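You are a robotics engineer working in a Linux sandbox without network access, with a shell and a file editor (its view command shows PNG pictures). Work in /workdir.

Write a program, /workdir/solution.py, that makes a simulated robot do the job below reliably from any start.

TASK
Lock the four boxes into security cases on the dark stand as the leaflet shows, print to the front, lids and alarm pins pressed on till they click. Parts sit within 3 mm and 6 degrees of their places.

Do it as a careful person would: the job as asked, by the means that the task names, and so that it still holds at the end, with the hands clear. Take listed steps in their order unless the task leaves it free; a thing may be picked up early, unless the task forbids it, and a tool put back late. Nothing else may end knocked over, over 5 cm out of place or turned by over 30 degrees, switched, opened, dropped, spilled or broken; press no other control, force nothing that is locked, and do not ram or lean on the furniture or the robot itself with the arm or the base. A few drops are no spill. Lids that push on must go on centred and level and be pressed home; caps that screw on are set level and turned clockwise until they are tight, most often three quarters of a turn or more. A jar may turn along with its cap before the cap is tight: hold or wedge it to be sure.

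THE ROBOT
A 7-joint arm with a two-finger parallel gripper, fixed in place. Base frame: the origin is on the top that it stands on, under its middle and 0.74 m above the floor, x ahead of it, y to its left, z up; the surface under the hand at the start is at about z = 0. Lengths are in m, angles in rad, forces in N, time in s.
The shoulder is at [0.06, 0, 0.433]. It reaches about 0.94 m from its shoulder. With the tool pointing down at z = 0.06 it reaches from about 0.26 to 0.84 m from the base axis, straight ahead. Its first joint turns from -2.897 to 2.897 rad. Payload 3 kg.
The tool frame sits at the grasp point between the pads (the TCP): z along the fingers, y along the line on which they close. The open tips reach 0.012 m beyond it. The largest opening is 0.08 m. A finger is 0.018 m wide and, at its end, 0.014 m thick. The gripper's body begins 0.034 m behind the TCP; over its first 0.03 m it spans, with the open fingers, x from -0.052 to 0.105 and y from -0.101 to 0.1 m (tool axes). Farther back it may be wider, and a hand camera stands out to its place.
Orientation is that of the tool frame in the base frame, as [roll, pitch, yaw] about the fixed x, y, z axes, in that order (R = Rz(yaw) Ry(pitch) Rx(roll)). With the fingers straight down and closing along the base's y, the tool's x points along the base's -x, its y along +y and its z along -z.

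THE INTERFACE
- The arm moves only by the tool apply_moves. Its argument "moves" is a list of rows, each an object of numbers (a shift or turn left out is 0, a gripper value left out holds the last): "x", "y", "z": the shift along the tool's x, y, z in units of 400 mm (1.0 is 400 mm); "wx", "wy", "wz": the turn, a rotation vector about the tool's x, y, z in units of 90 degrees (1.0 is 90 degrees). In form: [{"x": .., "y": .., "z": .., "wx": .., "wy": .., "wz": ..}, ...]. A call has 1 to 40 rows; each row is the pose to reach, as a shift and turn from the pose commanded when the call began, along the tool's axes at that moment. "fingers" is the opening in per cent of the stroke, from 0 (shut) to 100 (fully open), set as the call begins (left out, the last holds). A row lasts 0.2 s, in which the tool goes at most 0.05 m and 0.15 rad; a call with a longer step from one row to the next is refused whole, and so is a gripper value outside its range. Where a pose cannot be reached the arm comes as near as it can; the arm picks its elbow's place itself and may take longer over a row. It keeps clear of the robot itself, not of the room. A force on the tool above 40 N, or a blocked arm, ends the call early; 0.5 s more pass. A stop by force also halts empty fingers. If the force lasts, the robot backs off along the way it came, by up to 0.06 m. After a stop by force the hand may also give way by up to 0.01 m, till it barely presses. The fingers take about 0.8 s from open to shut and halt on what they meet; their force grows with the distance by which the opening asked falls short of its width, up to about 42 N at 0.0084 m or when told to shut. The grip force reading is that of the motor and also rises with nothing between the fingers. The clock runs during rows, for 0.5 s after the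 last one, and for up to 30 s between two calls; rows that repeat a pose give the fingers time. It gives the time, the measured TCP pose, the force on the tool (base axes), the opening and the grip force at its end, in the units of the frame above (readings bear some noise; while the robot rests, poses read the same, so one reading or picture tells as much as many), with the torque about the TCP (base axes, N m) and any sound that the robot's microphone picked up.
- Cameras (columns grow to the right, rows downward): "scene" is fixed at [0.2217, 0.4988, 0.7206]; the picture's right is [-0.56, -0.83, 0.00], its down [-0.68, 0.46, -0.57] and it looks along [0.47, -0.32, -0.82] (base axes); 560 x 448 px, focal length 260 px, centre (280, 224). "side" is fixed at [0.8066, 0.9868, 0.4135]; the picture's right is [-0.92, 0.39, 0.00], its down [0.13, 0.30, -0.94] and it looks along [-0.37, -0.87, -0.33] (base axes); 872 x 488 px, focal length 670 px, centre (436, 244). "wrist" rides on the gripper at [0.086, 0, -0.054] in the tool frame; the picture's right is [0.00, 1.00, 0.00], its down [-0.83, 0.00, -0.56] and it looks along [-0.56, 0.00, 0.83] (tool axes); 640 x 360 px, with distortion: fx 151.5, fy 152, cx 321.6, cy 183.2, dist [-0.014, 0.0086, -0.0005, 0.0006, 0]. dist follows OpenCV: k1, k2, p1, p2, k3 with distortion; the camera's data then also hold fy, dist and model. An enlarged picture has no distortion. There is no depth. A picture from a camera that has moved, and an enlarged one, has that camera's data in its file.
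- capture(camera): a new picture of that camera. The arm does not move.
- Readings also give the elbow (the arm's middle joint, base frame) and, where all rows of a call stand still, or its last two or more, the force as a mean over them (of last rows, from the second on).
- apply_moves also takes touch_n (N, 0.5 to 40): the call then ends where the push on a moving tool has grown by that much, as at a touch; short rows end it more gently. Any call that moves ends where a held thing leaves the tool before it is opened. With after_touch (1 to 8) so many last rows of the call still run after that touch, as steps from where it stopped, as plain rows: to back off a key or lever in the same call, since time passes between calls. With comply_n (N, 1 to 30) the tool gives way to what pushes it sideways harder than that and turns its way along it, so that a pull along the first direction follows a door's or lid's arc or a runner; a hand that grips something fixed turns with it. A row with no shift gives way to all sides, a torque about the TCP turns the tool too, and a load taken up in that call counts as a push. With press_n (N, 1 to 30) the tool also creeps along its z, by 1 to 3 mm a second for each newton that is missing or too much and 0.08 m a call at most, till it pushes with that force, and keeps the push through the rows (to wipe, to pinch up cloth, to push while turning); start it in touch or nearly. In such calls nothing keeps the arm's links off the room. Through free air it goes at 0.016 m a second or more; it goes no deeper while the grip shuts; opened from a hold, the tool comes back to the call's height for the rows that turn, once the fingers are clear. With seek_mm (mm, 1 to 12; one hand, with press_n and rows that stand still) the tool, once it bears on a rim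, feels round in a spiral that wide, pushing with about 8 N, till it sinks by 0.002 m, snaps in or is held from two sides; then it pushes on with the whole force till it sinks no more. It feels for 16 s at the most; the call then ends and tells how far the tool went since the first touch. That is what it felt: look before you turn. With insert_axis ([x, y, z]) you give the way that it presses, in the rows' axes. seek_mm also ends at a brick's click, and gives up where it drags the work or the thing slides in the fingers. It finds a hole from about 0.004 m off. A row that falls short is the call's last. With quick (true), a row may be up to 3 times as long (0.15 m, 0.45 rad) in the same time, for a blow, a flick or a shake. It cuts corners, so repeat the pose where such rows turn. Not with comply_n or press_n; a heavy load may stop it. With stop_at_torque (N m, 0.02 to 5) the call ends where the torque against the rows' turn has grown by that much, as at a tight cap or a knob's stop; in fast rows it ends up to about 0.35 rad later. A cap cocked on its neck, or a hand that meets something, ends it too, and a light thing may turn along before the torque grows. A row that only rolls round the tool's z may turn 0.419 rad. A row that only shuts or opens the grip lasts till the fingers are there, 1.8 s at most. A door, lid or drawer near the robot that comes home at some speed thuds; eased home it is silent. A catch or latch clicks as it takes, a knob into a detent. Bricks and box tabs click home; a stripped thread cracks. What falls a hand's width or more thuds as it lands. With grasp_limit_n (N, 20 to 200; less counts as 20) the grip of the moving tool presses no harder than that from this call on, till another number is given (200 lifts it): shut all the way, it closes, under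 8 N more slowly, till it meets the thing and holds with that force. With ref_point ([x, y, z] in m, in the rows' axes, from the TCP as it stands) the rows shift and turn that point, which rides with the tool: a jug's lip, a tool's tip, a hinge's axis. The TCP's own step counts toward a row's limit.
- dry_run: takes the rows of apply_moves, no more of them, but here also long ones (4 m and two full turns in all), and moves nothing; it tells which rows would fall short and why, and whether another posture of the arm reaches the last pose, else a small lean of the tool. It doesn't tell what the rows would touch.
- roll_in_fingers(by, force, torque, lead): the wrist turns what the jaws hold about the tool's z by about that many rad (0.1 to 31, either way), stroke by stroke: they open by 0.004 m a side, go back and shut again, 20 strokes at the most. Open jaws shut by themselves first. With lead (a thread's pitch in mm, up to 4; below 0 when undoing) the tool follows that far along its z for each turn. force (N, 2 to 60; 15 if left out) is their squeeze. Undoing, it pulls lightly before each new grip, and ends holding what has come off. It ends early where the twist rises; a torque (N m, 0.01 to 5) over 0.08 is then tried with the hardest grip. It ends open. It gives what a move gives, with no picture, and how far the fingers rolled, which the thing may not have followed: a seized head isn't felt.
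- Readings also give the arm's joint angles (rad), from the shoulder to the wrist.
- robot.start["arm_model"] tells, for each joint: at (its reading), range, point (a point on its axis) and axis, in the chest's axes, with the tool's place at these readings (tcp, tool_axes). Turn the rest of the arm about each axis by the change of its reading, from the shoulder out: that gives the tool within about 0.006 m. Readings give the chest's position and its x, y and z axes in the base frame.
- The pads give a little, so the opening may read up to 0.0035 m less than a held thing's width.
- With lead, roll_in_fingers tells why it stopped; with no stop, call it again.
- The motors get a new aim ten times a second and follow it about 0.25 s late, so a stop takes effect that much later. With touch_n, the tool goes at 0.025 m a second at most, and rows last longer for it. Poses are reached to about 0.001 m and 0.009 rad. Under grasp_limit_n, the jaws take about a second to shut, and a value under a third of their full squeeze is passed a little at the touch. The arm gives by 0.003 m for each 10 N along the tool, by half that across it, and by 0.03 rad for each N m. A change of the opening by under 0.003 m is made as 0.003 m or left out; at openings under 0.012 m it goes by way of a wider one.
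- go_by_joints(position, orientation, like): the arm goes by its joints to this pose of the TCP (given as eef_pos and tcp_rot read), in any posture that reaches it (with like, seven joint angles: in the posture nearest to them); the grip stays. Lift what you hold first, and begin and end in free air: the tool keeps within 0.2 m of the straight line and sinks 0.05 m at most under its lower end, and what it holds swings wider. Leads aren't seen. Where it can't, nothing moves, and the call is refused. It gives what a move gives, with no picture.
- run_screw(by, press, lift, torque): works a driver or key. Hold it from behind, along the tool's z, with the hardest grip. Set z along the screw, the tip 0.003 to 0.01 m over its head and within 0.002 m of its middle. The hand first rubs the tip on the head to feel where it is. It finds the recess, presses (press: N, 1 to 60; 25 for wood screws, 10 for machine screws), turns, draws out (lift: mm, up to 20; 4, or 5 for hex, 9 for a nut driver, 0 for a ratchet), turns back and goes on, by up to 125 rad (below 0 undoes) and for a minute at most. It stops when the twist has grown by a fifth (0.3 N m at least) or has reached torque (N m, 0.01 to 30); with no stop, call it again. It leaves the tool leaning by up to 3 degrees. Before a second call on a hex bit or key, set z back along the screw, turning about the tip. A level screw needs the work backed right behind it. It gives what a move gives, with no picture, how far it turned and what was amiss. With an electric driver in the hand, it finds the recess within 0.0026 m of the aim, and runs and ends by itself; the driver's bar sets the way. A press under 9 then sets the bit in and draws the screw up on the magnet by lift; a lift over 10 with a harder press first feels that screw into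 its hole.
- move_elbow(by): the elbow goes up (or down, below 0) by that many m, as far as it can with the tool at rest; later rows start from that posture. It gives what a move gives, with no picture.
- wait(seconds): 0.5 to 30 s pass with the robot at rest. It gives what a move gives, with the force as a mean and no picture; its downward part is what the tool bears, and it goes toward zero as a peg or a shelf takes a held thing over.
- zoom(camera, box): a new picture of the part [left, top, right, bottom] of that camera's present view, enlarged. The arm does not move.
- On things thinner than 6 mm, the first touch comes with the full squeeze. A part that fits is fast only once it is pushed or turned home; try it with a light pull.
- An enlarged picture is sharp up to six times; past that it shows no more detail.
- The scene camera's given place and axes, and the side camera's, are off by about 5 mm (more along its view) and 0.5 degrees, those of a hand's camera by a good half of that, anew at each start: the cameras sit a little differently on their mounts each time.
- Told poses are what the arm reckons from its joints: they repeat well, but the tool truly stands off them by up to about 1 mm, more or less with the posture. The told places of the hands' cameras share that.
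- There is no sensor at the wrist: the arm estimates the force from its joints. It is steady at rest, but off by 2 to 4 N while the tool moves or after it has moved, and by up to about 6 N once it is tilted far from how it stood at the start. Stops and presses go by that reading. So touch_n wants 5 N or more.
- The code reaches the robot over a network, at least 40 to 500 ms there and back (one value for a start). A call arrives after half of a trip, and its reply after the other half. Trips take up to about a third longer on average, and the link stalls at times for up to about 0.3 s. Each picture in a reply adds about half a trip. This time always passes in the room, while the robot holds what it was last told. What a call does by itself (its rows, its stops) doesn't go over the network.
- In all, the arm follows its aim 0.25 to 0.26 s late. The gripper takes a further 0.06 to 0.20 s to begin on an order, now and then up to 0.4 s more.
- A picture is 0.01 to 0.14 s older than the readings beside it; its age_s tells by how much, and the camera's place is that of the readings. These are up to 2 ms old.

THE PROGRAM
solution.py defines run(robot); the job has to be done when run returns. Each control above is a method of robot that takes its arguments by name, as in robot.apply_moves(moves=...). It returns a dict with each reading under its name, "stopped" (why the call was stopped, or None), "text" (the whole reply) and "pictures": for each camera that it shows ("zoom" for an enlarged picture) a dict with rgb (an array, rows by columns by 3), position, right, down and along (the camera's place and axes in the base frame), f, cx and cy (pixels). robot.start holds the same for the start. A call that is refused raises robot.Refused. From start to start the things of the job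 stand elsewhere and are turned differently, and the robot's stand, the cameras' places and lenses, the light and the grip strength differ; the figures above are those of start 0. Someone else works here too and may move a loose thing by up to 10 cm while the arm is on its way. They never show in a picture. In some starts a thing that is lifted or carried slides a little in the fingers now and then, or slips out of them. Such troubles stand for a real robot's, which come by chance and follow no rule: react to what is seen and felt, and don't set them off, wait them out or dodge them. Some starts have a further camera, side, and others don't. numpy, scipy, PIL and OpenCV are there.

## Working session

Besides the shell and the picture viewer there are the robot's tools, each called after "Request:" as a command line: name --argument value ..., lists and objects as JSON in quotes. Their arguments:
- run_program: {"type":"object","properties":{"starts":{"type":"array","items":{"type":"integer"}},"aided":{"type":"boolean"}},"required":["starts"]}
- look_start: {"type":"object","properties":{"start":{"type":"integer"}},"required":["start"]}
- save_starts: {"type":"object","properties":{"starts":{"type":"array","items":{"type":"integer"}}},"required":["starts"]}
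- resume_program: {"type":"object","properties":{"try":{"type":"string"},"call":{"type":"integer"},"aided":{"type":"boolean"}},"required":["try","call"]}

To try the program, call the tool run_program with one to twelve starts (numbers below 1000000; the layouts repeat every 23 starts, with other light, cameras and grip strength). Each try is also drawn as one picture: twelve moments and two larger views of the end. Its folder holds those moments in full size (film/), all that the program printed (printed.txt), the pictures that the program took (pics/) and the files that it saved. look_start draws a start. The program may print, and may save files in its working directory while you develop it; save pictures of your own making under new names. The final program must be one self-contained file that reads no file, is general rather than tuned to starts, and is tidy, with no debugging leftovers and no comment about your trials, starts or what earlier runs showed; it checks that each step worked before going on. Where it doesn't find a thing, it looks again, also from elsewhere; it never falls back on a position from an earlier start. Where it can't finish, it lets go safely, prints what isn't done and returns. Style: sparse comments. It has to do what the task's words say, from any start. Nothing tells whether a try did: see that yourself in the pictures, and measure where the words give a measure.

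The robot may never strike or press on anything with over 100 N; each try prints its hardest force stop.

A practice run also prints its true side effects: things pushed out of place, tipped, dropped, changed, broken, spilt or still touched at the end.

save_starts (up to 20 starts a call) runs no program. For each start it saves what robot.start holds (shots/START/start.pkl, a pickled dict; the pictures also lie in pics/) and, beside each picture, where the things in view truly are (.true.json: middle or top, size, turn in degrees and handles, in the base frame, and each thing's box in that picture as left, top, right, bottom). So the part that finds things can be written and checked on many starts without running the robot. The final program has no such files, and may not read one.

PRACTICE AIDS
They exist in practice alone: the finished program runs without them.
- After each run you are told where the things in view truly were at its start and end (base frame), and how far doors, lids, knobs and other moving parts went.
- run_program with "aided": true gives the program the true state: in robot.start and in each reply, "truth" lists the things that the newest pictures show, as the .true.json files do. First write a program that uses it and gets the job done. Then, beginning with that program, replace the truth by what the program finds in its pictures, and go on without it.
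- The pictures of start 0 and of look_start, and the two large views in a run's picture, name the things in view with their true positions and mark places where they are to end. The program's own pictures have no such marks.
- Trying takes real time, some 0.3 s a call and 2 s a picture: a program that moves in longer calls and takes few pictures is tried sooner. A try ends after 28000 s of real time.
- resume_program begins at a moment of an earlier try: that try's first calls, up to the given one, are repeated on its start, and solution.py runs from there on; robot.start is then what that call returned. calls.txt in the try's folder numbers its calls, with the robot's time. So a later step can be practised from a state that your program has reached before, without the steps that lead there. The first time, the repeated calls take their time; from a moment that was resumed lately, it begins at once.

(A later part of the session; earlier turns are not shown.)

Request:
run_program --starts '[0,2,3,7]'

```text
start 0: the program ran to its end; ended at 1017 s after 424 calls; force stops 7, the hardest at 59 N; side effects: none; picture: runs/010_start0/film.png
truly, at the start (base frame, m): security case stand middle [0.472, 0.194, 0.013], turned -148.0 degrees; tall security case middle [0.784, 0.374, 0.055], turned -135.0 degrees; face serum box middle [0.403, -0.057, 0.049], turned -135.0 degrees; tall security case middle [0.696, 0.286, 0.055], turned -135.0 degrees; face serum box middle [0.332, -0.127, 0.049], turned -135.0 degrees; wide security case middle [0.728, 0.43, 0.039], turned -135.0 degrees; whitening strips box middle [0.346, 0.0, 0.033], turned -135.0 degrees; wide security case middle [0.639, 0.342, 0.039], turned -135.0 degrees; whitening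 strips box middle [0.276, -0.071, 0.033], turned -135.0 degrees; short case lid middle [0.692, 0.077, 0.016], turned -138.0 degrees; alarm pin middle [0.212, -0.042, 0.03], turned -135.0 degrees; short case lid middle [0.6, -0.007, 0.016], turned -138.0 degrees; alarm pin middle [0.247, -0.007, 0.03], turned -135.0 degrees; long case lid middle [0.638, 0.136, 0.016], turned -138.0 degrees; alarm pin middle [0.283, 0.028, 0.03], turned -135.0 degrees; long case lid middle [0.546, 0.052, 0.016], turned -138.0 degrees
truly, at the end (base frame, m): security case stand middle [0.472, 0.194, 0.013], turned -148.0 degrees; tall security case middle [0.544, 0.192, 0.059], turned -148.0 degrees; face serum box middle [0.555, 0.198, 0.057], turned -148.0 degrees; tall security case middle [0.438, 0.125, 0.059], turned -148.0 degrees; face serum box middle [0.279, -0.088, 0.032], turned -135.0 degrees; wide security case middle [0.502, 0.259, 0.043], turned -148.0 degrees; whitening strips box middle [0.512, 0.266, 0.041], turned -148.0 degrees; wide security case middle [0.395, 0.192, 0.043], turned -147.0 degrees; whitening strips box middle [0.405, 0.198, 0.041], turned -147.0 degrees; short case lid middle [0.544, 0.192, 0.114], turned -148.0 degrees; alarm pin middle [0.212, -0.042, 0.03], turned -135.0 degrees; short case lid middle [0.6, -0.007, 0.016], turned -138.0 degrees; alarm pin middle [0.467, 0.238, 0.085], turned -108.0 degrees; long case lid middle [0.395, 0.192, 0.082], turned -147.0 degrees; alarm pin middle [0.523, 0.179, 0.116], turned -138.0 degrees; long case lid middle [0.502, 0.259, 0.082], turned -148.0 degrees
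the part slipped out of the fingers
the part slipped out of the fingers
solution.py:728: RuntimeWarning: Mean of empty slice.
  merit += weight.sum() * min(self.tint[silhouette(self.view, Blocks(kind.hull.T[:1], kind.hull.half[:1] * .7).at(T)) > 0].mean() - .45, 0)
  ret = ret.dtype.type(ret / rcount)
the tall box is not found
the tall box is not where it was
the arm fell short of its aim
Not in place: 1 x tall box, 1 x tall lid, 1 x pin.

start 2: the program ran to its end; ended at 1155 s after 418 calls; force stops 13, the hardest at 60 N; side effects: none; picture: runs/010_start2/film.png
truly, at the start (base frame, m): security case stand middle [0.406, -0.212, 0.013], turned -170.0 degrees; tall security case middle [0.773, -0.277, 0.055], turned -174.0 degrees; face serum box middle [0.195, -0.325, 0.049], turned -180.0 degrees; tall security case middle [0.648, -0.29, 0.055], turned -174.0 degrees; face serum box middle [0.095, -0.325, 0.049], turned -180.0 degrees; wide security case middle [0.764, -0.198, 0.039], turned -174.0 degrees; whitening strips box middle [0.195, -0.245, 0.033], turned -180.0 degrees; wide security case middle [0.64, -0.21, 0.039], turned -174.0 degrees; whitening strips box middle [0.095, -0.245, 0.033], turned -180.0 degrees; short case lid middle [0.472, -0.435, 0.016], turned -180.0 degrees; alarm pin middle [0.07, -0.18, 0.03], turned 180.0 degrees; short case lid middle [0.347, -0.436, 0.016], turned -180.0 degrees; alarm pin middle [0.12, -0.18, 0.03], turned -180.0 degrees; long case lid middle [0.472, -0.355, 0.016], turned -180.0 degrees; alarm pin middle [0.17, -0.18, 0.03], turned -180.0 degrees; long case lid middle [0.347, -0.356, 0.016], turned -180.0 degrees
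truly, at the end (base frame, m): security case stand middle [0.406, -0.212, 0.013], turned -170.0 degrees; tall security case middle [0.473, -0.242, 0.059], turned -170.0 degrees; face serum box middle [0.484, -0.239, 0.057], turned -169.0 degrees; tall security case middle [0.349, -0.263, 0.059], turned -170.0 degrees; face serum box middle [0.359, -0.262, 0.057], turned -170.0 degrees; wide security case middle [0.458, -0.163, 0.043], turned -170.0 degrees; whitening strips box middle [0.346, -0.183, 0.041], turned -170.0 degrees; wide security case middle [0.334, -0.185, 0.043], turned -169.0 degrees; whitening strips box middle [0.469, -0.16, 0.041], turned -170.0 degrees; short case lid middle [0.473, -0.242, 0.114], turned -170.0 degrees; alarm pin middle [0.07, -0.18, 0.03], turned 180.0 degrees; short case lid middle [0.347, -0.436, 0.016], turned -180.0 degrees; alarm pin middle [0.448, -0.246, 0.117], turned -150.0 degrees; long case lid middle [0.334, -0.185, 0.082], turned -169.0 degrees; alarm pin middle [0.294, -0.193, 0.084], turned -149.0 degrees; long case lid middle [0.458, -0.163, 0.082], turned -170.0 degrees
the part slipped out of the fingers
the tall box did not end in its place
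solution.py:728: RuntimeWarning: Mean of empty slice.
  merit += weight.sum() * min(self.tint[silhouette(self.view, Blocks(kind.hull.T[:1], kind.hull.half[:1] * .7).at(T)) > 0].mean() - .45, 0)
  ret = ret.dtype.type(ret / rcount)
the tall box is not found
the tall box is not found
Not in place: 1 x tall box, 1 x tall lid, 1 x pin.

start 3: the program ran to its end; ended at 584 s after 336 calls; force stops 0; side effects: none; picture: runs/010_start3/film.png
truly, at the start (base frame, m): security case stand middle [0.493, 0.169, 0.013], turned -133.0 degrees; tall security case middle [0.778, 0.385, 0.055], turned -128.0 degrees; face serum box middle [0.412, -0.054, 0.049], turned -133.0 degrees; tall security case middle [0.702, 0.285, 0.055], turned -128.0 degrees; face serum box middle [0.344, -0.127, 0.049], turned -133.0 degrees; wide security case middle [0.714, 0.433, 0.039], turned -128.0 degrees; whitening strips box middle [0.354, 0.0, 0.033], turned -133.0 degrees; wide security case middle [0.638, 0.334, 0.039], turned -128.0 degrees; whitening strips box middle [0.286, -0.073, 0.033], turned -133.0 degrees; short case lid middle [0.689, 0.059, 0.016], turned -135.0 degrees; alarm pin middle [0.221, -0.047, 0.03], turned -133.0 degrees; short case lid middle [0.6, -0.029, 0.016], turned -135.0 degrees; alarm pin middle [0.255, -0.01, 0.03], turned -133.0 degrees; long case lid middle [0.632, 0.116, 0.016], turned -135.0 degrees; alarm pin middle [0.289, 0.026, 0.03], turned -133.0 degrees; long case lid middle [0.544, 0.027, 0.016], turned -135.0 degrees
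truly, at the end (base frame, m): security case stand middle [0.493, 0.169, 0.013], turned -133.0 degrees; tall security case middle [0.563, 0.184, 0.059], turned -133.0 degrees; face serum box middle [0.485, 0.101, 0.057], turned -133.0 degrees; tall security case middle [0.477, 0.093, 0.059], turned -133.0 degrees; face serum box middle [0.57, 0.192, 0.057], turned -133.0 degrees; wide security case middle [0.504, 0.239, 0.043], turned -133.0 degrees; whitening strips box middle [0.511, 0.247, 0.041], turned -133.0 degrees; wide security case middle [0.419, 0.147, 0.043], turned -133.0 degrees; whitening strips box middle [0.427, 0.156, 0.041], turned -134.0 degrees; short case lid middle [0.477, 0.093, 0.114], turned -133.0 degrees; alarm pin middle [0.476, 0.209, 0.085], turned 46.0 degrees; short case lid middle [0.563, 0.184, 0.114], turned -133.0 degrees; alarm pin middle [0.546, 0.166, 0.117], turned -133.0 degrees; long case lid middle [0.504, 0.239, 0.082], turned -133.0 degrees; alarm pin middle [0.46, 0.074, 0.116], turned -114.0 degrees; long case lid middle [0.419, 0.148, 0.082], turned -133.0 degrees
the part slipped out of the fingers
All four boxes are locked in their cases.

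start 7: the program ran to its end; ended at 866 s after 402 calls; force stops 0; side effects: none; picture: runs/010_start7/film.png
truly, at the start (base frame, m): security case stand middle [0.231, 0.478, 0.013], turned -86.0 degrees; tall security case middle [0.293, 0.815, 0.055], turned -95.0 degrees; face serum box middle [0.325, 0.255, 0.049], turned -87.0 degrees; tall security case middle [0.282, 0.691, 0.055], turned -95.0 degrees; face serum box middle [0.33, 0.155, 0.049], turned -87.0 degrees; wide security case middle [0.214, 0.822, 0.039], turned -95.0 degrees; whitening strips box middle [0.245, 0.251, 0.033], turned -87.0 degrees; wide security case middle [0.203, 0.698, 0.039], turned -95.0 degrees; whitening strips box middle [0.25, 0.151, 0.033], turned -87.0 degrees; short case lid middle [0.445, 0.529, 0.016], turned -90.0 degrees; alarm pin middle [0.186, 0.123, 0.03], turned -87.0 degrees; short case lid middle [0.445, 0.404, 0.016], turned -90.0 degrees; alarm pin middle [0.184, 0.173, 0.03], turned -87.0 degrees; long case lid middle [0.365, 0.529, 0.016], turned -90.0 degrees; alarm pin middle [0.181, 0.223, 0.03], turned -87.0 degrees; long case lid middle [0.365, 0.404, 0.016], turned -90.0 degrees
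truly, at the end (base frame, m): security case stand middle [0.231, 0.478, 0.013], turned -86.0 degrees; tall security case middle [0.267, 0.54, 0.059], turned -86.0 degrees; face serum box middle [0.273, 0.426, 0.057], turned -86.0 degrees; tall security case middle [0.275, 0.415, 0.059], turned -86.0 degrees; face serum box middle [0.267, 0.551, 0.057], turned -86.0 degrees; wide security case middle [0.188, 0.535, 0.043], turned -86.0 degrees; whitening strips box middle [0.187, 0.546, 0.041], turned -87.0 degrees; wide security case middle [0.195, 0.409, 0.043], turned -87.0 degrees; whitening strips box middle [0.194, 0.421, 0.041], turned -87.0 degrees; short case lid middle [0.275, 0.415, 0.114], turned -86.0 degrees; alarm pin middle [0.277, 0.39, 0.117], turned -47.0 degrees; short case lid middle [0.267, 0.54, 0.114], turned -86.0 degrees; alarm pin middle [0.269, 0.515, 0.117], turned -46.0 degrees; long case lid middle [0.188, 0.535, 0.082], turned -86.0 degrees; alarm pin middle [0.19, 0.494, 0.084], turned -7.0 degrees; long case lid middle [0.195, 0.409, 0.082], turned -87.0 degrees
the part slipped out of the fingers
the part slipped out of the fingers
the part slipped out of the fingers
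All four boxes are locked in their cases.
```

```bash
cd /workdir; cat > dev/sum.sh <<'E'
#!/bin/bash
# sum.sh RUN : events only
for r in "$@"; do echo "=== $r"; grep -n 'PRINT\|HUNT\|EXTRA\|REFUSED\|^pick\|^regrasp\|^push_home\|^search_round\|^review\|^correction' /workdir/runs/$r/log.txt | grep -v "EXTRA None \['heard: snap'\]" | sed 's/; commanded pose is now the measured one//; s/ tcp \[.*\] x \[[^]]*\]//' | cut -c1-${W:-150}; done
E
chmod +x dev/sum.sh; dev/sum.sh 010_start0 010_start2
```

```text
=== 010_start0
50:review 
79:pick wide case cost 0.93
97:pick wide case cost 1.32
115:pick wide lid cost 0.09 ASIDE up [0. 0. 1.] at [701. 398.  23.]
133:pick tall case cost 0.08
153:pick tall case cost 0.01
172:pick tall box cost 0.29
179:  #91 EXTRA stopped in row 5: the held thing left the tool; the commanded pose is now the measured one ['stopped in row 5: the held thing left the
181:PRINT the part slipped out of the fingers
185:search_round tall box [ 332. -126.    0.]
192:  HUNT [26, 27, 28] tall box 0.88 at [ 315. -107.   43.] up [-0.01  0.75 -0.66] ceil 0.045 cpu 14
195:  HUNT [29, 30] tall box 0.85 at [ 314. -108.   43.] up [-0.03 -0.76  0.65] ceil 0.017 cpu 5
199:review 
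225:pick tall box cost 1.32
232:  #117 EXTRA stopped in row 5: the held thing left the tool; the commanded pose is now the measured one ['stopped in row 5: the held thing left th
234:PRINT the part slipped out of the fingers
238:search_round tall box [ 314. -107.    0.]
244:  #127 EXTRA the force on the tool passed its limit at 40 N (the readings are from after the stop); the commanded pose is now the measured one ['t
246:  #128 EXTRA stopped in row 2: the arm was blocked (forearm on something outside); the commanded pose is now the measured one ['the forearm leant 
248:  #129 EXTRA stopped in row 2: the arm was blocked (forearm on something outside); the commanded pose is now the measured one ['the forearm leant 
250:  #130 EXTRA None ['the forearm leant on something, up to 27 N', 'hardest press of base, trunk or arm so far: 40 N', 'stops so far: 3, the hardest
252:search_round tall box [454. 135.   0.]
253:  #131 EXTRA the arm was blocked; the commanded pose is now the measured one ['the forearm leant on something, up to 30 N', 'hardest press of base
255:  #132 EXTRA None ['hardest press of base, trunk or arm so far: 40 N', 'stops so far: 4, the hardest at 40 N']
257:  #134 EXTRA None ['hardest press of base, trunk or arm so far: 40 N', 'stops so far: 4, the hardest at 40 N']
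259:  #136 EXTRA None ['hardest press of base, trunk or arm so far: 40 N', 'stops so far: 4, the hardest at 40 N']
270:  HUNT [40, 41, 42] tall box 0.62 at [303. -54.  83.] up [ 0.07  0.73 -0.68] ceil 0.045 cpu 16
271:  #138 EXTRA None ['hardest press of base, trunk or arm so far: 40 N', 'stops so far: 4, the hardest at 40 N']
273:  #140 EXTRA None ['hardest press of base, trunk or arm so far: 40 N', 'stops so far: 4, the hardest at 40 N']
275:  HUNT [43, 44] tall box 0.27 at [284. -80.  52.] up [0.92 0.07 0.39] ceil 0.055 cpu 6
276:  HUNT [40, 41, 42] tall box 0.58 at [299. -45.  91.] up [0.   0.73 0.68] ceil 0.117 cpu 22
277:  #142 EXTRA None ['hardest press of base, trunk or arm so far: 40 N', 'stops so far: 4, the hardest at 40 N']
279:  #144 EXTRA None ['hardest press of base, trunk or arm so far: 40 N', 'stops so far: 4, the hardest at 40 N']
281:  HUNT [45, 46] tall box -0.15 at [275. -45.  60.] up [0.97 0.23 0.01] ceil 0.064 cpu 7
283:  #146 EXTRA None ['hardest press of base, trunk or arm so far: 40 N', 'stops so far: 4, the hardest at 40 N']
285:search_round tall box [174. 135.   0.]
286:  #147 EXTRA None ['hardest press of base, trunk or arm so far: 40 N', 'stops so far: 4, the hardest at 40 N']
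288:  #149 EXTRA None ['hardest press of base, trunk or arm so far: 40 N', 'stops so far: 4, the hardest at 40 N']
290:  #151 EXTRA None ['hardest press of base, trunk or arm so far: 40 N', 'stops so far: 4, the hardest at 40 N']
298:  HUNT [47, 48, 49] tall box 0.61 at [312. -49.  81.] up [ 0.57 -0.8   0.2 ] ceil 0.045 cpu 13
299:  #153 EXTRA None ['hardest press of base, trunk or arm so far: 40 N', 'stops so far: 4, the hardest at 40 N']
301:  #155 EXTRA None ['hardest press of base, trunk or arm so far: 40 N', 'stops so far: 4, the hardest at 40 N']
303:  HUNT [50, 51] tall box -0.11 at [308. -25.  47.] up [ 0.91  0.41 -0.05] ceil 0.063 cpu 6
304:  HUNT [47, 48, 49] tall box 0.61 at [310. -57.  78.] up [ 0.58  0.8  -0.16] ceil 0.085 cpu 18
305:  #157 EXTRA None ['hardest press of base, trunk or arm so far: 40 N', 'stops so far: 4, the hardest at 40 N']
307:  #159 EXTRA None ['hardest press of base, trunk or arm so far: 40 N', 'stops so far: 4, the hardest at 40 N']
309:  HUNT [52, 53] tall box 0.04 at [287. -82.  70.] up [0.01 0.38 0.92] ceil 0.062 cpu 7
311:  #161 EXTRA None ['hardest press of base, trunk or arm so far: 40 N', 'stops so far: 4, the hardest at 40 N']
313:search_round tall box [ 594. -107.    0.]
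314:  #162 EXTRA None ['hardest press of base, trunk or arm so far: 40 N', 'stops so far: 4, the hardest at 40 N']
316:  #164 EXTRA the force on the tool passed its limit at 55 N (the readings are from after the stop); the commanded pose is now the measured one ['h
318:  #165 EXTRA the force on the tool passed its limit at 45 N (the readings are from after the stop); the commanded pose is now the measured one ['h
320:  #166 EXTRA the force on the tool passed its limit at 42 N (the readings are from after the stop); the commanded pose is now the measured one ['h
322:  #167 EXTRA None ['hardest press of base, trunk or arm so far: 40 N', 'stops so far: 7, the hardest at 55 N']
324:search_round tall box [  34. -107.    0.]
325:  #168 EXTRA None ['hardest press of base, trunk or arm so far: 40 N', 'stops so far: 7, the hardest at 55 N']
327:  #170 EXTRA None ['hardest press of base, trunk or arm so far: 40 N', 'stops so far: 7, the hardest at 55 N']
329:  #172 EXTRA None ['hardest press of base, trunk or arm so far: 40 N', 'stops so far: 7, the hardest at 55 N']
334:  HUNT [55, 56, 57] tall box 0.13 at [127.  12.  76.] up [ 0.07  0.97 -0.22] ceil 0.045 cpu 12
335:  HUNT [55, 56, 57] tall box 0.10 at [127.  23.  77.] up [0.23 0.97 0.01] ceil 0.061 cpu 14
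337:  #174 EXTRA None ['hardest press of base, trunk or arm so far: 40 N', 'stops so far: 7, the hardest at 55 N']
339:search_round tall box [ 454. -350.    0.]
340:  #175 EXTRA None ['hardest press of base, trunk or arm so far: 40 N', 'stops so far: 7, the hardest at 55 N']
342:  #177 EXTRA None ['hardest press of base, trunk or arm so far: 40 N', 'stops so far: 7, the hardest at 55 N']
344:  #179 EXTRA the force on the tool passed its limit at 59 N (the readings are from after the stop); the commanded pose is now the measured one ['h
346:  #180 EXTRA the force on the tool passed its limit at 40 N (the readings are from after the stop); the commanded pose is now the measured one ['h
348:  #181 EXTRA the force on the tool passed its limit at 40 N (the readings are from after the stop); the commanded pose is now the measured one ['h
350:  #182 EXTRA None ['hardest press of base, trunk or arm so far: 40 N', 'stops so far: 10, the hardest at 59 N']
352:search_round tall box [ 174. -350.    0.]
353:  #183 EXTRA None ['hardest press of base, trunk or arm so far: 40 N', 'stops so far: 10, the hardest at 59 N']
355:  #185 EXTRA None ['hardest press of base, trunk or arm so far: 40 N', 'stops so far: 10, the hardest at 59 N']
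357:  #187 EXTRA None ['hardest press of base, trunk or arm so far: 40 N', 'stops so far: 10, the hardest at 59 N']
359:  HUNT [60, 61, 62] tall box -0.11 at [ 302. -174.   77.] up [ 0.17 -0.   -0.99] ceil 0.045 cpu 10
361:PRINT the tall box is not found
363:  #189 EXTRA None ['hardest press of base, trunk or arm so far: 40 N', 'stops so far: 10, the hardest at 59 N']
365:search_round tall box [ 314. -107.    0.]
366:  #190 EXTRA None ['hardest press of base, trunk or arm so far: 40 N', 'stops so far: 10, the hardest at 59 N']
368:  #192 EXTRA None ['hardest press of base, trunk or arm so far: 40 N', 'stops so far: 10, the hardest at 59 N']
370:  #194 EXTRA None ['hardest press of base, trunk or arm so far: 40 N', 'stops so far: 10, the hardest at 59 N']
375:  HUNT [63, 64, 65] tall box 0.81 at [ 295. -104.   57.] up [-0.    0.73  0.69] ceil 0.045 cpu 14
376:  #196 EXTRA None ['hardest press of base, trunk or arm so far: 40 N', 'stops so far: 10, the hardest at 59 N']
378:  #198 EXTRA None ['hardest press of base, trunk or arm so far: 40 N', 'stops so far: 10, the hardest at 59 N']
380:  HUNT [66, 67] tall box 0.59 at [ 295. -100.   64.] up [ 0.21  0.7  -0.69] ceil 0.030 cpu 6
383:  #200 EXTRA None ['hardest press of base, trunk or arm so far: 40 N', 'stops so far: 10, the hardest at 59 N']
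385:review 
386:  #201 EXTRA None ['hardest press of base, trunk or arm so far: 40 N', 'stops so far: 10, the hardest at 59 N']
411:  #208 EXTRA None ['hardest press of base, trunk or arm so far: 40 N', 'stops so far: 10, the hardest at 59 N']
416:pick tall box cost 1.52
417:  #210 EXTRA None ['hardest press of base, trunk or arm so far: 40 N', 'stops so far: 10, the hardest at 59 N']
418:  #211 EXTRA None ['hardest press of base, trunk or arm so far: 40 N', 'stops so far: 10, the hardest at 59 N']
420:  #212 EXTRA None ['hardest press of base, trunk or arm so far: 40 N', 'stops so far: 10, the hardest at 59 N']
423:PRINT the tall box is not where it was
424:  #214 EXTRA None ['hardest press of base, trunk or arm so far: 40 N', 'stops so far: 10, the hardest at 59 N']
427:  #215 EXTRA None ['hardest press of base, trunk or arm so far: 40 N', 'stops so far: 10, the hardest at 59 N']
429:review 
430:  #216 EXTRA None ["out of reach, approached as far as the arm can: row 3 (row 3: the arm would meet the robot's body; short by 0.007 m and 0.0 ra
432:  #217 EXTRA None ['hardest press of base, trunk or arm so far: 40 N', 'stops so far: 10, the hardest at 59 N']
433:  #218 EXTRA None ['hardest press of base, trunk or arm so far: 40 N', 'stops so far: 10, the hardest at 59 N']
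459:  #227 EXTRA None ['hardest press of base, trunk or arm so far: 40 N', 'stops so far: 10, the hardest at 59 N']
462:  #229 EXTRA None ['hardest press of base, trunk or arm so far: 40 N', 'stops so far: 10, the hardest at 59 N']
467:pick tall box cost 0.05
468:  #231 EXTRA None ['hardest press of base, trunk or arm so far: 40 N', 'stops so far: 10, the hardest at 59 N']
471:  #233 EXTRA None ['hardest press of base, trunk or arm so far: 40 N', 'stops so far: 10, the hardest at 59 N']
473:  #234 EXTRA None ['hardest press of base, trunk or arm so far: 40 N', 'stops so far: 10, the hardest at 59 N']
475:  #235 EXTRA None ['hardest press of base, trunk or arm so far: 40 N', 'stops so far: 10, the hardest at 59 N']
478:  #236 EXTRA None ['hardest press of base, trunk or arm so far: 40 N', 'stops so far: 10, the hardest at 59 N']
480:  #237 EXTRA None ['hardest press of base, trunk or arm so far: 40 N', 'stops so far: 10, the hardest at 59 N']
485:  #239 EXTRA None ['hardest press of base, trunk or arm so far: 40 N', 'stops so far: 10, the hardest at 59 N']
487:  #240 EXTRA None ['hardest press of base, trunk or arm so far: 40 N', 'stops so far: 10, the hardest at 59 N']
489:  #241 EXTRA None ['hardest press of base, trunk or arm so far: 40 N', 'stops so far: 10, the hardest at 59 N']
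491:  #242 EXTRA None ['hardest press of base, trunk or arm so far: 40 N', 'stops so far: 10, the hardest at 59 N']
493:  #243 EXTRA None ['hardest press of base, trunk or arm so far: 40 N', 'stops so far: 10, the hardest at 59 N']
497:pick wide box cost 1.80
498:  #245 EXTRA None ['hardest press of base, trunk or arm so far: 40 N', 'stops so far: 10, the hardest at 59 N']
501:  #247 EXTRA None ['hardest press of base, trunk or arm so far: 40 N', 'stops so far: 10, the hardest at 59 N']
503:  #248 EXTRA None ['hardest press of base, trunk or arm so far: 40 N', 'stops so far: 10, the hardest at 59 N']
505:  #249 EXTRA None ['hardest press of base, trunk or arm so far: 40 N', 'stops so far: 10, the hardest at 59 N']
508:  #250 EXTRA None ['hardest press of base, trunk or arm so far: 40 N', 'stops so far: 10, the hardest at 59 N']
510:  #251 EXTRA None ['hardest press of base, trunk or arm so far: 40 N', 'stops so far: 10, the hardest at 59 N']
512:  #252 go_by_joints REFUSED it found no way there; nothing moved
513:  #253 EXTRA None ['hardest press of base, trunk or arm so far: 40 N', 'stops so far: 10, the hardest at 59 N']
514:  #254 EXTRA None ['hardest press of base, trunk or arm so far: 40 N', 'stops so far: 10, the hardest at 59 N']
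515:  #255 EXTRA None ['hardest press of base, trunk or arm so far: 40 N', 'stops so far: 10, the hardest at 59 N']
517:  #256 go_by_joints REFUSED it found no way there; nothing moved
518:  #257 EXTRA None ['hardest press of base, trunk or arm so far: 40 N', 'stops so far: 10, the hardest at 59 N']
519:  #258 EXTRA None ['hardest press of base, trunk or arm so far: 40 N', 'stops so far: 10, the hardest at 59 N']
520:  #259 EXTRA None ['out of reach, approached as far as the arm can: row 4 (row 4: joint 5, 6 at its end (1 is at the shoulder); short by 0.004 m a
521:  #260 EXTRA None ['out of reach, approached as far as the arm can: row 3 (row 3: joint 5, 6 at its end (1 is at the shoulder); short by 0.003 m a
524:  #261 EXTRA None ['out of reach, approached as far as the arm can: row 2 (row 2: joint 5, 6 at its end (1 is at the shoulder); short by 0.01 m an
526:PRINT the arm fell short of its aim
527:  #262 EXTRA None ['hardest press of base, trunk or arm so far: 40 N', 'stops so far: 10, the hardest at 59 N']
531:  #263 go_by_joints REFUSED it found no way there; nothing moved
532:  #264 EXTRA None ['hardest press of base, trunk or arm so far: 40 N', 'stops so far: 10, the hardest at 59 N']
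533:  #265 EXTRA None ['hardest press of base, trunk or arm so far: 40 N', 'stops so far: 10, the hardest at 59 N']
536:  #266 go_by_joints REFUSED it found no way there; nothing moved
537:  #267 EXTRA None ['hardest press of base, trunk or arm so far: 40 N', 'stops so far: 10, the hardest at 59 N']
538:  #268 EXTRA None ['hardest press of base, trunk or arm so far: 40 N', 'stops so far: 10, the hardest at 59 N']
542:  #270 EXTRA None ['hardest press of base, trunk or arm so far: 40 N', 'stops so far: 10, the hardest at 59 N']
544:  #271 EXTRA stopped in row 4: the force on the tool changed by as much as was asked; the commanded pose now lies on the row's line, as far along 
546:  #272 EXTRA None ['hardest press of base, trunk or arm so far: 40 N', 'stops so far: 10, the hardest at 59 N']
548:  #273 EXTRA None ['hardest press of base, trunk or arm so far: 40 N', 'stops so far: 10, the hardest at 59 N']
552:  #275 EXTRA None ['hardest press of base, trunk or arm so far: 40 N', 'stops so far: 10, the hardest at 59 N']
554:review 
555:  #276 EXTRA None ['hardest press of base, trunk or arm so far: 40 N', 'stops so far: 10, the hardest at 59 N']
557:  #277 EXTRA None ['hardest press of base, trunk or arm so far: 40 N', 'stops so far: 10, the hardest at 59 N']
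558:  #278 EXTRA None ['hardest press of base, trunk or arm so far: 40 N', 'stops so far: 10, the hardest at 59 N']
581:  #286 EXTRA None ['hardest press of base, trunk or arm so far: 40 N', 'stops so far: 10, the hardest at 59 N']
584:  #288 EXTRA None ['hardest press of base, trunk or arm so far: 40 N', 'stops so far: 10, the hardest at 59 N']
589:pick wide box cost 0.20
590:  #290 EXTRA None ['hardest press of base, trunk or arm so far: 40 N', 'stops so far: 10, the hardest at 59 N']
< truncated lines 152-306 >
...n the tool passed its limit at 46 N (the readings are from after the stop); the commanded pose is now the measured one ['s
348:  #183 EXTRA the force on the tool passed its limit at 60 N (the readings are from after the stop); the commanded pose is now the measured one ['s
350:  #184 EXTRA None ['stops so far: 4, the hardest at 60 N']
358:  HUNT [56, 57, 58] tall box 0.04 at [ 385. -526.   48.] up [0.57 0.82 0.01] ceil 0.045 cpu 12
360:  #186 EXTRA None ['stops so far: 4, the hardest at 60 N']
362:search_round tall box [  80. -256.    0.]
363:  #187 EXTRA None ['stops so far: 4, the hardest at 60 N']
365:  #189 EXTRA None ['stops so far: 4, the hardest at 60 N']
367:  #191 EXTRA None ['stops so far: 4, the hardest at 60 N']
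372:  HUNT [59, 60, 61] tall box 0.09 at [ 184. -236.   49.] up [0.94 0.3  0.19] ceil 0.045 cpu 15
373:  HUNT [59, 60, 61] tall box 0.09 at [ 184. -236.   49.] up [0.94 0.3  0.19] ceil 0.101 cpu 22
375:  #193 EXTRA None ['stops so far: 4, the hardest at 60 N']
377:search_round tall box [ 220. -499.    0.]
378:  #194 EXTRA None ['stops so far: 4, the hardest at 60 N']
380:  #196 EXTRA the force on the tool passed its limit at 40 N (the readings are from after the stop); the commanded pose is now the measured one ['s
382:  #197 EXTRA None ['stops so far: 5, the hardest at 60 N']
384:  #199 EXTRA the force on the tool passed its limit at 40 N (the readings are from after the stop); the commanded pose is now the measured one ['s
386:  #200 EXTRA None ['stops so far: 6, the hardest at 60 N']
394:  HUNT [62, 63, 64] tall box 0.20 at [ 383. -524.   36.] up [0.51 0.85 0.09] ceil 0.045 cpu 10
395:  HUNT [62, 63, 64] tall box 0.20 at [ 383. -524.   36.] up [0.51 0.85 0.1 ] ceil 0.100 cpu 18
397:PRINT the tall box is not found
399:  #202 EXTRA None ['stops so far: 6, the hardest at 60 N']
401:search_round tall box [ 360. -256.    0.]
402:  #203 EXTRA None ['stops so far: 6, the hardest at 60 N']
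404:  #205 EXTRA None ['stops so far: 6, the hardest at 60 N']
406:  #207 EXTRA None ['stops so far: 6, the hardest at 60 N']
417:  HUNT [65, 66, 67] tall box 0.18 at [ 281. -265.   20.] up [0.43 0.9  0.02] ceil 0.045 cpu 14
418:  HUNT [65, 66, 67] tall box -0.15 at [ 195. -234.   38.] up [ 0.96  0.21 -0.2 ] ceil 0.118 cpu 24
420:  #209 EXTRA None ['stops so far: 6, the hardest at 60 N']
422:search_round tall box [500. -14.   0.]
423:  #210 EXTRA None ['stops so far: 6, the hardest at 60 N']
425:  #212 EXTRA None ['stops so far: 6, the hardest at 60 N']
427:  #214 EXTRA None ['stops so far: 6, the hardest at 60 N']
435:  HUNT [68, 69, 70] tall box -0.18 at [ 657. -188.   39.] up [ 0.91  0.04 -0.42] ceil 0.045 cpu 10
436:  HUNT [68, 69, 70] tall box -0.18 at [ 657. -188.   39.] up [ 0.91  0.04 -0.42] ceil 0.086 cpu 14
438:  #216 EXTRA None ['stops so far: 6, the hardest at 60 N']
440:search_round tall box [ 640. -256.    0.]
441:  #217 EXTRA None ['stops so far: 6, the hardest at 60 N']
443:  #219 EXTRA None ['stops so far: 6, the hardest at 60 N']
445:  #221 EXTRA None ['stops so far: 6, the hardest at 60 N']
456:  HUNT [71, 72, 73] tall box -0.07 at [ 666. -212.   16.] up [0.04 1.   0.06] ceil 0.045 cpu 14
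457:  HUNT [71, 72, 73] tall box -0.25 at [ 668. -207.   20.] up [0.35 0.94 0.  ] ceil 0.117 cpu 23
459:  #223 EXTRA None ['stops so far: 6, the hardest at 60 N']
461:search_round tall box [220. -14.   0.]
462:  #224 EXTRA None ['stops so far: 6, the hardest at 60 N']
464:  #226 EXTRA None ['stops so far: 6, the hardest at 60 N']
466:  #228 EXTRA None ['stops so far: 6, the hardest at 60 N']
474:  HUNT [74, 75, 76] tall box 0.22 at [ 206. -182.   26.] up [-0.17  0.99 -0.02] ceil 0.045 cpu 14
475:  HUNT [74, 75, 76] tall box 0.22 at [ 206. -182.   26.] up [-0.17  0.99 -0.02] ceil 0.086 cpu 21
477:  #230 EXTRA None ['stops so far: 6, the hardest at 60 N']
479:search_round tall box [ 500. -499.    0.]
480:  #231 EXTRA None ['stops so far: 6, the hardest at 60 N']
481:  #232 EXTRA None ['stops so far: 6, the hardest at 60 N']
483:  #234 EXTRA the force on the tool passed its limit at 40 N (the readings are from after the stop); the commanded pose is now the measured one ['s
485:  #235 EXTRA the force on the tool passed its limit at 40 N (the readings are from after the stop); the commanded pose is now the measured one ['s
487:  #236 EXTRA None ['stops so far: 8, the hardest at 60 N']
489:  #238 EXTRA None ['stops so far: 8, the hardest at 60 N']
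491:  #239 EXTRA None ['stops so far: 8, the hardest at 60 N']
492:  #240 EXTRA the force on the tool passed its limit at 51 N (the readings are from after the stop); the commanded pose is now the measured one ['s
494:  #241 EXTRA the force on the tool passed its limit at 40 N (the readings are from after the stop); the commanded pose is now the measured one ['s
496:  #242 EXTRA None ['stops so far: 10, the hardest at 60 N']
504:  HUNT [77, 78, 79] tall box 0.02 at [ 391. -526.   51.] up [ 0.57  0.82 -0.01] ceil 0.045 cpu 13
506:  #244 EXTRA None ['stops so far: 10, the hardest at 60 N']
508:search_round tall box [  80. -256.    0.]
509:  #245 EXTRA None ['stops so far: 10, the hardest at 60 N']
511:  #247 EXTRA None ['stops so far: 10, the hardest at 60 N']
513:  #249 EXTRA None ['stops so far: 10, the hardest at 60 N']
518:  HUNT [80, 81, 82] tall box -0.04 at [ 193. -237.   51.] up [ 0.95  0.32 -0.01] ceil 0.045 cpu 15
519:  HUNT [80, 81, 82] tall box -0.04 at [ 193. -237.   51.] up [ 0.95  0.32 -0.01] ceil 0.100 cpu 23
521:  #251 EXTRA None ['stops so far: 10, the hardest at 60 N']
523:search_round tall box [ 220. -499.    0.]
524:  #252 EXTRA None ['stops so far: 10, the hardest at 60 N']
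526:  #254 EXTRA the force on the tool passed its limit at 51 N (the readings are from after the stop); the commanded pose is now the measured one ['s
528:  #255 EXTRA the force on the tool passed its limit at 40 N (the readings are from after the stop); the commanded pose is now the measured one ['s
530:  #256 EXTRA the force on the tool passed its limit at 40 N (the readings are from after the stop); the commanded pose is now the measured one ['s
532:PRINT the tall box is not found
534:  #257 EXTRA None ['stops so far: 13, the hardest at 60 N']
536:review 
537:  #258 EXTRA None ['stops so far: 13, the hardest at 60 N']
562:pick tall box cost 0.06
563:  #264 EXTRA None ['stops so far: 13, the hardest at 60 N']
566:  #266 EXTRA None ['stops so far: 13, the hardest at 60 N']
568:  #267 EXTRA None ['stops so far: 13, the hardest at 60 N']
570:  #268 EXTRA None ['stops so far: 13, the hardest at 60 N']
573:  #269 EXTRA None ['stops so far: 13, the hardest at 60 N']
575:  #270 EXTRA None ['stops so far: 13, the hardest at 60 N']
580:  #272 EXTRA None ['stops so far: 13, the hardest at 60 N']
582:  #273 EXTRA None ['stops so far: 13, the hardest at 60 N']
584:  #274 EXTRA None ['stops so far: 13, the hardest at 60 N']
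586:  #275 EXTRA None ['stops so far: 13, the hardest at 60 N']
588:  #276 EXTRA None ['stops so far: 13, the hardest at 60 N']
592:pick wide box cost 0.33
593:  #278 EXTRA None ['stops so far: 13, the hardest at 60 N']
596:  #280 EXTRA None ['stops so far: 13, the hardest at 60 N']
598:  #281 EXTRA None ['stops so far: 13, the hardest at 60 N']
600:  #282 EXTRA None ['stops so far: 13, the hardest at 60 N']
603:  #283 EXTRA None ['stops so far: 13, the hardest at 60 N']
605:  #284 EXTRA None ['stops so far: 13, the hardest at 60 N']
607:  #285 EXTRA None ['stops so far: 13, the hardest at 60 N']
612:  #287 EXTRA None ['stops so far: 13, the hardest at 60 N']
614:  #288 EXTRA None ['stops so far: 13, the hardest at 60 N']
616:  #289 EXTRA None ['stops so far: 13, the hardest at 60 N']
618:  #290 EXTRA None ['stops so far: 13, the hardest at 60 N']
620:  #291 EXTRA None ['stops so far: 13, the hardest at 60 N']
624:pick wide box cost 0.70
625:  #293 EXTRA None ['stops so far: 13, the hardest at 60 N']
627:  #294 EXTRA None ['stops so far: 13, the hardest at 60 N']
629:  #295 EXTRA None ['stops so far: 13, the hardest at 60 N']
632:  #297 EXTRA None ['stops so far: 13, the hardest at 60 N']
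634:  #298 EXTRA None ['stops so far: 13, the hardest at 60 N']
636:  #299 EXTRA None ['stops so far: 13, the hardest at 60 N']
639:  #300 EXTRA None ['stops so far: 13, the hardest at 60 N']
641:  #301 EXTRA None ['stops so far: 13, the hardest at 60 N']
643:  #302 EXTRA None ['stops so far: 13, the hardest at 60 N']
648:  #304 EXTRA None ['stops so far: 13, the hardest at 60 N']
650:  #305 EXTRA None ['stops so far: 13, the hardest at 60 N']
652:  #306 EXTRA None ['stops so far: 13, the hardest at 60 N']
654:  #307 EXTRA None ['stops so far: 13, the hardest at 60 N']
656:  #308 EXTRA None ['stops so far: 13, the hardest at 60 N']
660:pick wide lid cost 0.06
661:  #310 EXTRA None ['stops so far: 13, the hardest at 60 N']
663:  #311 EXTRA None ['stops so far: 13, the hardest at 60 N']
666:  #313 EXTRA None ['stops so far: 13, the hardest at 60 N']
668:  #314 EXTRA None ['stops so far: 13, the hardest at 60 N']
670:  #315 EXTRA None ['stops so far: 13, the hardest at 60 N']
673:  #316 EXTRA None ['stops so far: 13, the hardest at 60 N']
675:  #317 EXTRA None ['stops so far: 13, the hardest at 60 N']
677:  #318 EXTRA None ['stops so far: 13, the hardest at 60 N']
682:  #320 EXTRA None ['stops so far: 13, the hardest at 60 N']
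684:  #321 EXTRA None ['stops so far: 13, the hardest at 60 N']
686:  #322 EXTRA None ['heard: snap', 'stops so far: 13, the hardest at 60 N']
688:  #323 EXTRA None ['stops so far: 13, the hardest at 60 N']
690:  #324 EXTRA None ['stops so far: 13, the hardest at 60 N']
692:  #325 EXTRA None ['stops so far: 13, the hardest at 60 N']
695:pick wide lid cost 0.02
696:  #327 EXTRA None ['stops so far: 13, the hardest at 60 N']
698:  #328 EXTRA None ['stops so far: 13, the hardest at 60 N']
700:  #329 EXTRA None ['stops so far: 13, the hardest at 60 N']
703:  #331 EXTRA None ['stops so far: 13, the hardest at 60 N']
705:  #332 EXTRA None ['stops so far: 13, the hardest at 60 N']
707:  #333 EXTRA None ['stops so far: 13, the hardest at 60 N']
710:  #334 EXTRA None ['stops so far: 13, the hardest at 60 N']
712:  #335 EXTRA None ['stops so far: 13, the hardest at 60 N']
714:  #336 EXTRA None ['stops so far: 13, the hardest at 60 N']
719:  #338 EXTRA None ['stops so far: 13, the hardest at 60 N']
721:  #339 EXTRA None ['stops so far: 13, the hardest at 60 N']
723:  #340 EXTRA None ['heard: snap', 'stops so far: 13, the hardest at 60 N']
725:  #341 EXTRA None ['stops so far: 13, the hardest at 60 N']
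727:  #342 EXTRA None ['stops so far: 13, the hardest at 60 N']
729:  #343 EXTRA None ['stops so far: 13, the hardest at 60 N']
732:pick tall lid cost 0.65
733:  #345 EXTRA None ['stops so far: 13, the hardest at 60 N']
735:  #346 EXTRA None ['stops so far: 13, the hardest at 60 N']
737:  #347 EXTRA None ['stops so far: 13, the hardest at 60 N']
740:  #349 EXTRA None ['stops so far: 13, the hardest at 60 N']
742:  #350 EXTRA None ['stops so far: 13, the hardest at 60 N']
744:  #351 EXTRA None ['stops so far: 13, the hardest at 60 N']
747:  #352 EXTRA None ['stops so far: 13, the hardest at 60 N']
749:  #353 EXTRA None ['stops so far: 13, the hardest at 60 N']
754:  #355 EXTRA None ['stops so far: 13, the hardest at 60 N']
756:  #356 EXTRA None ['stops so far: 13, the hardest at 60 N']
758:  #357 EXTRA None ['heard: snap', 'stops so far: 13, the hardest at 60 N']
760:  #358 EXTRA None ['stops so far: 13, the hardest at 60 N']
762:  #359 EXTRA None ['stops so far: 13, the hardest at 60 N']
764:  #360 EXTRA None ['stops so far: 13, the hardest at 60 N']
767:pick pin cost 0.46
768:  #362 EXTRA None ['stops so far: 13, the hardest at 60 N']
770:  #363 EXTRA None ['stops so far: 13, the hardest at 60 N']
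773:  #365 EXTRA None ['stops so far: 13, the hardest at 60 N']
775:  #366 EXTRA None ['stops so far: 13, the hardest at 60 N']
777:  #367 EXTRA None ['stops so far: 13, the hardest at 60 N']
780:  #368 EXTRA None ['stops so far: 13, the hardest at 60 N']
782:  #369 EXTRA None ['stops so far: 13, the hardest at 60 N']
787:  #371 EXTRA None ['stops so far: 13, the hardest at 60 N']
789:  #372 EXTRA None ['stops so far: 13, the hardest at 60 N']
791:  #373 EXTRA None ['stops so far: 13, the hardest at 60 N']
793:  #374 EXTRA None ['heard: snap', 'stops so far: 13, the hardest at 60 N']
795:  #375 EXTRA None ['stops so far: 13, the hardest at 60 N']
797:  #376 EXTRA None ['stops so far: 13, the hardest at 60 N']
799:  #377 EXTRA None ['stops so far: 13, the hardest at 60 N']
802:pick pin cost 0.63
803:  #379 EXTRA None ['stops so far: 13, the hardest at 60 N']
806:  #381 EXTRA None ['stops so far: 13, the hardest at 60 N']
808:  #382 EXTRA None ['stops so far: 13, the hardest at 60 N']
810:  #383 EXTRA None ['stops so far: 13, the hardest at 60 N']
813:  #384 EXTRA None ['stops so far: 13, the hardest at 60 N']
815:  #385 EXTRA None ['stops so far: 13, the hardest at 60 N']
817:  #386 EXTRA None ['stops so far: 13, the hardest at 60 N']
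822:  #388 EXTRA None ['stops so far: 13, the hardest at 60 N']
824:  #389 EXTRA None ['stops so far: 13, the hardest at 60 N']
826:  #390 EXTRA None ['stops so far: 13, the hardest at 60 N']
828:  #391 EXTRA None ['heard: snap', 'stops so far: 13, the hardest at 60 N']
830:  #392 EXTRA None ['stops so far: 13, the hardest at 60 N']
832:  #393 EXTRA None ['stops so far: 13, the hardest at 60 N']
834:  #394 EXTRA None ['stops so far: 13, the hardest at 60 N']
837:pick pin cost 0.61
838:  #396 EXTRA None ['stops so far: 13, the hardest at 60 N']
840:  #397 EXTRA None ['stops so far: 13, the hardest at 60 N']
842:  #398 EXTRA None ['stops so far: 13, the hardest at 60 N']
845:  #400 EXTRA None ['stops so far: 13, the hardest at 60 N']
847:  #401 EXTRA None ['stops so far: 13, the hardest at 60 N']
849:  #402 EXTRA None ['stops so far: 13, the hardest at 60 N']
852:  #403 EXTRA None ['stops so far: 13, the hardest at 60 N']
854:  #404 go_by_joints REFUSED it found no way there; nothing moved
855:  #405 EXTRA None ['stops so far: 13, the hardest at 60 N']
856:  #406 EXTRA None ['stops so far: 13, the hardest at 60 N']
857:  #407 EXTRA None ['stops so far: 13, the hardest at 60 N']
860:  #408 EXTRA None ['stops so far: 13, the hardest at 60 N']
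865:  #410 EXTRA None ['stops so far: 13, the hardest at 60 N']
867:  #411 EXTRA None ['stops so far: 13, the hardest at 60 N']
869:  #412 EXTRA None ['stops so far: 13, the hardest at 60 N']
871:  #413 EXTRA None ['heard: snap', 'stops so far: 13, the hardest at 60 N']
873:  #414 EXTRA None ['stops so far: 13, the hardest at 60 N']
875:  #415 EXTRA None ['stops so far: 13, the hardest at 60 N']
877:  #416 EXTRA None ['stops so far: 13, the hardest at 60 N']
880:  #418 EXTRA None ['stops so far: 13, the hardest at 60 N']
882:PRINT Not in place: 1 x tall box, 1 x tall lid, 1 x pin.
883:correction [ 3.7 -3.1  3.   1.   1.2  2.5]
```

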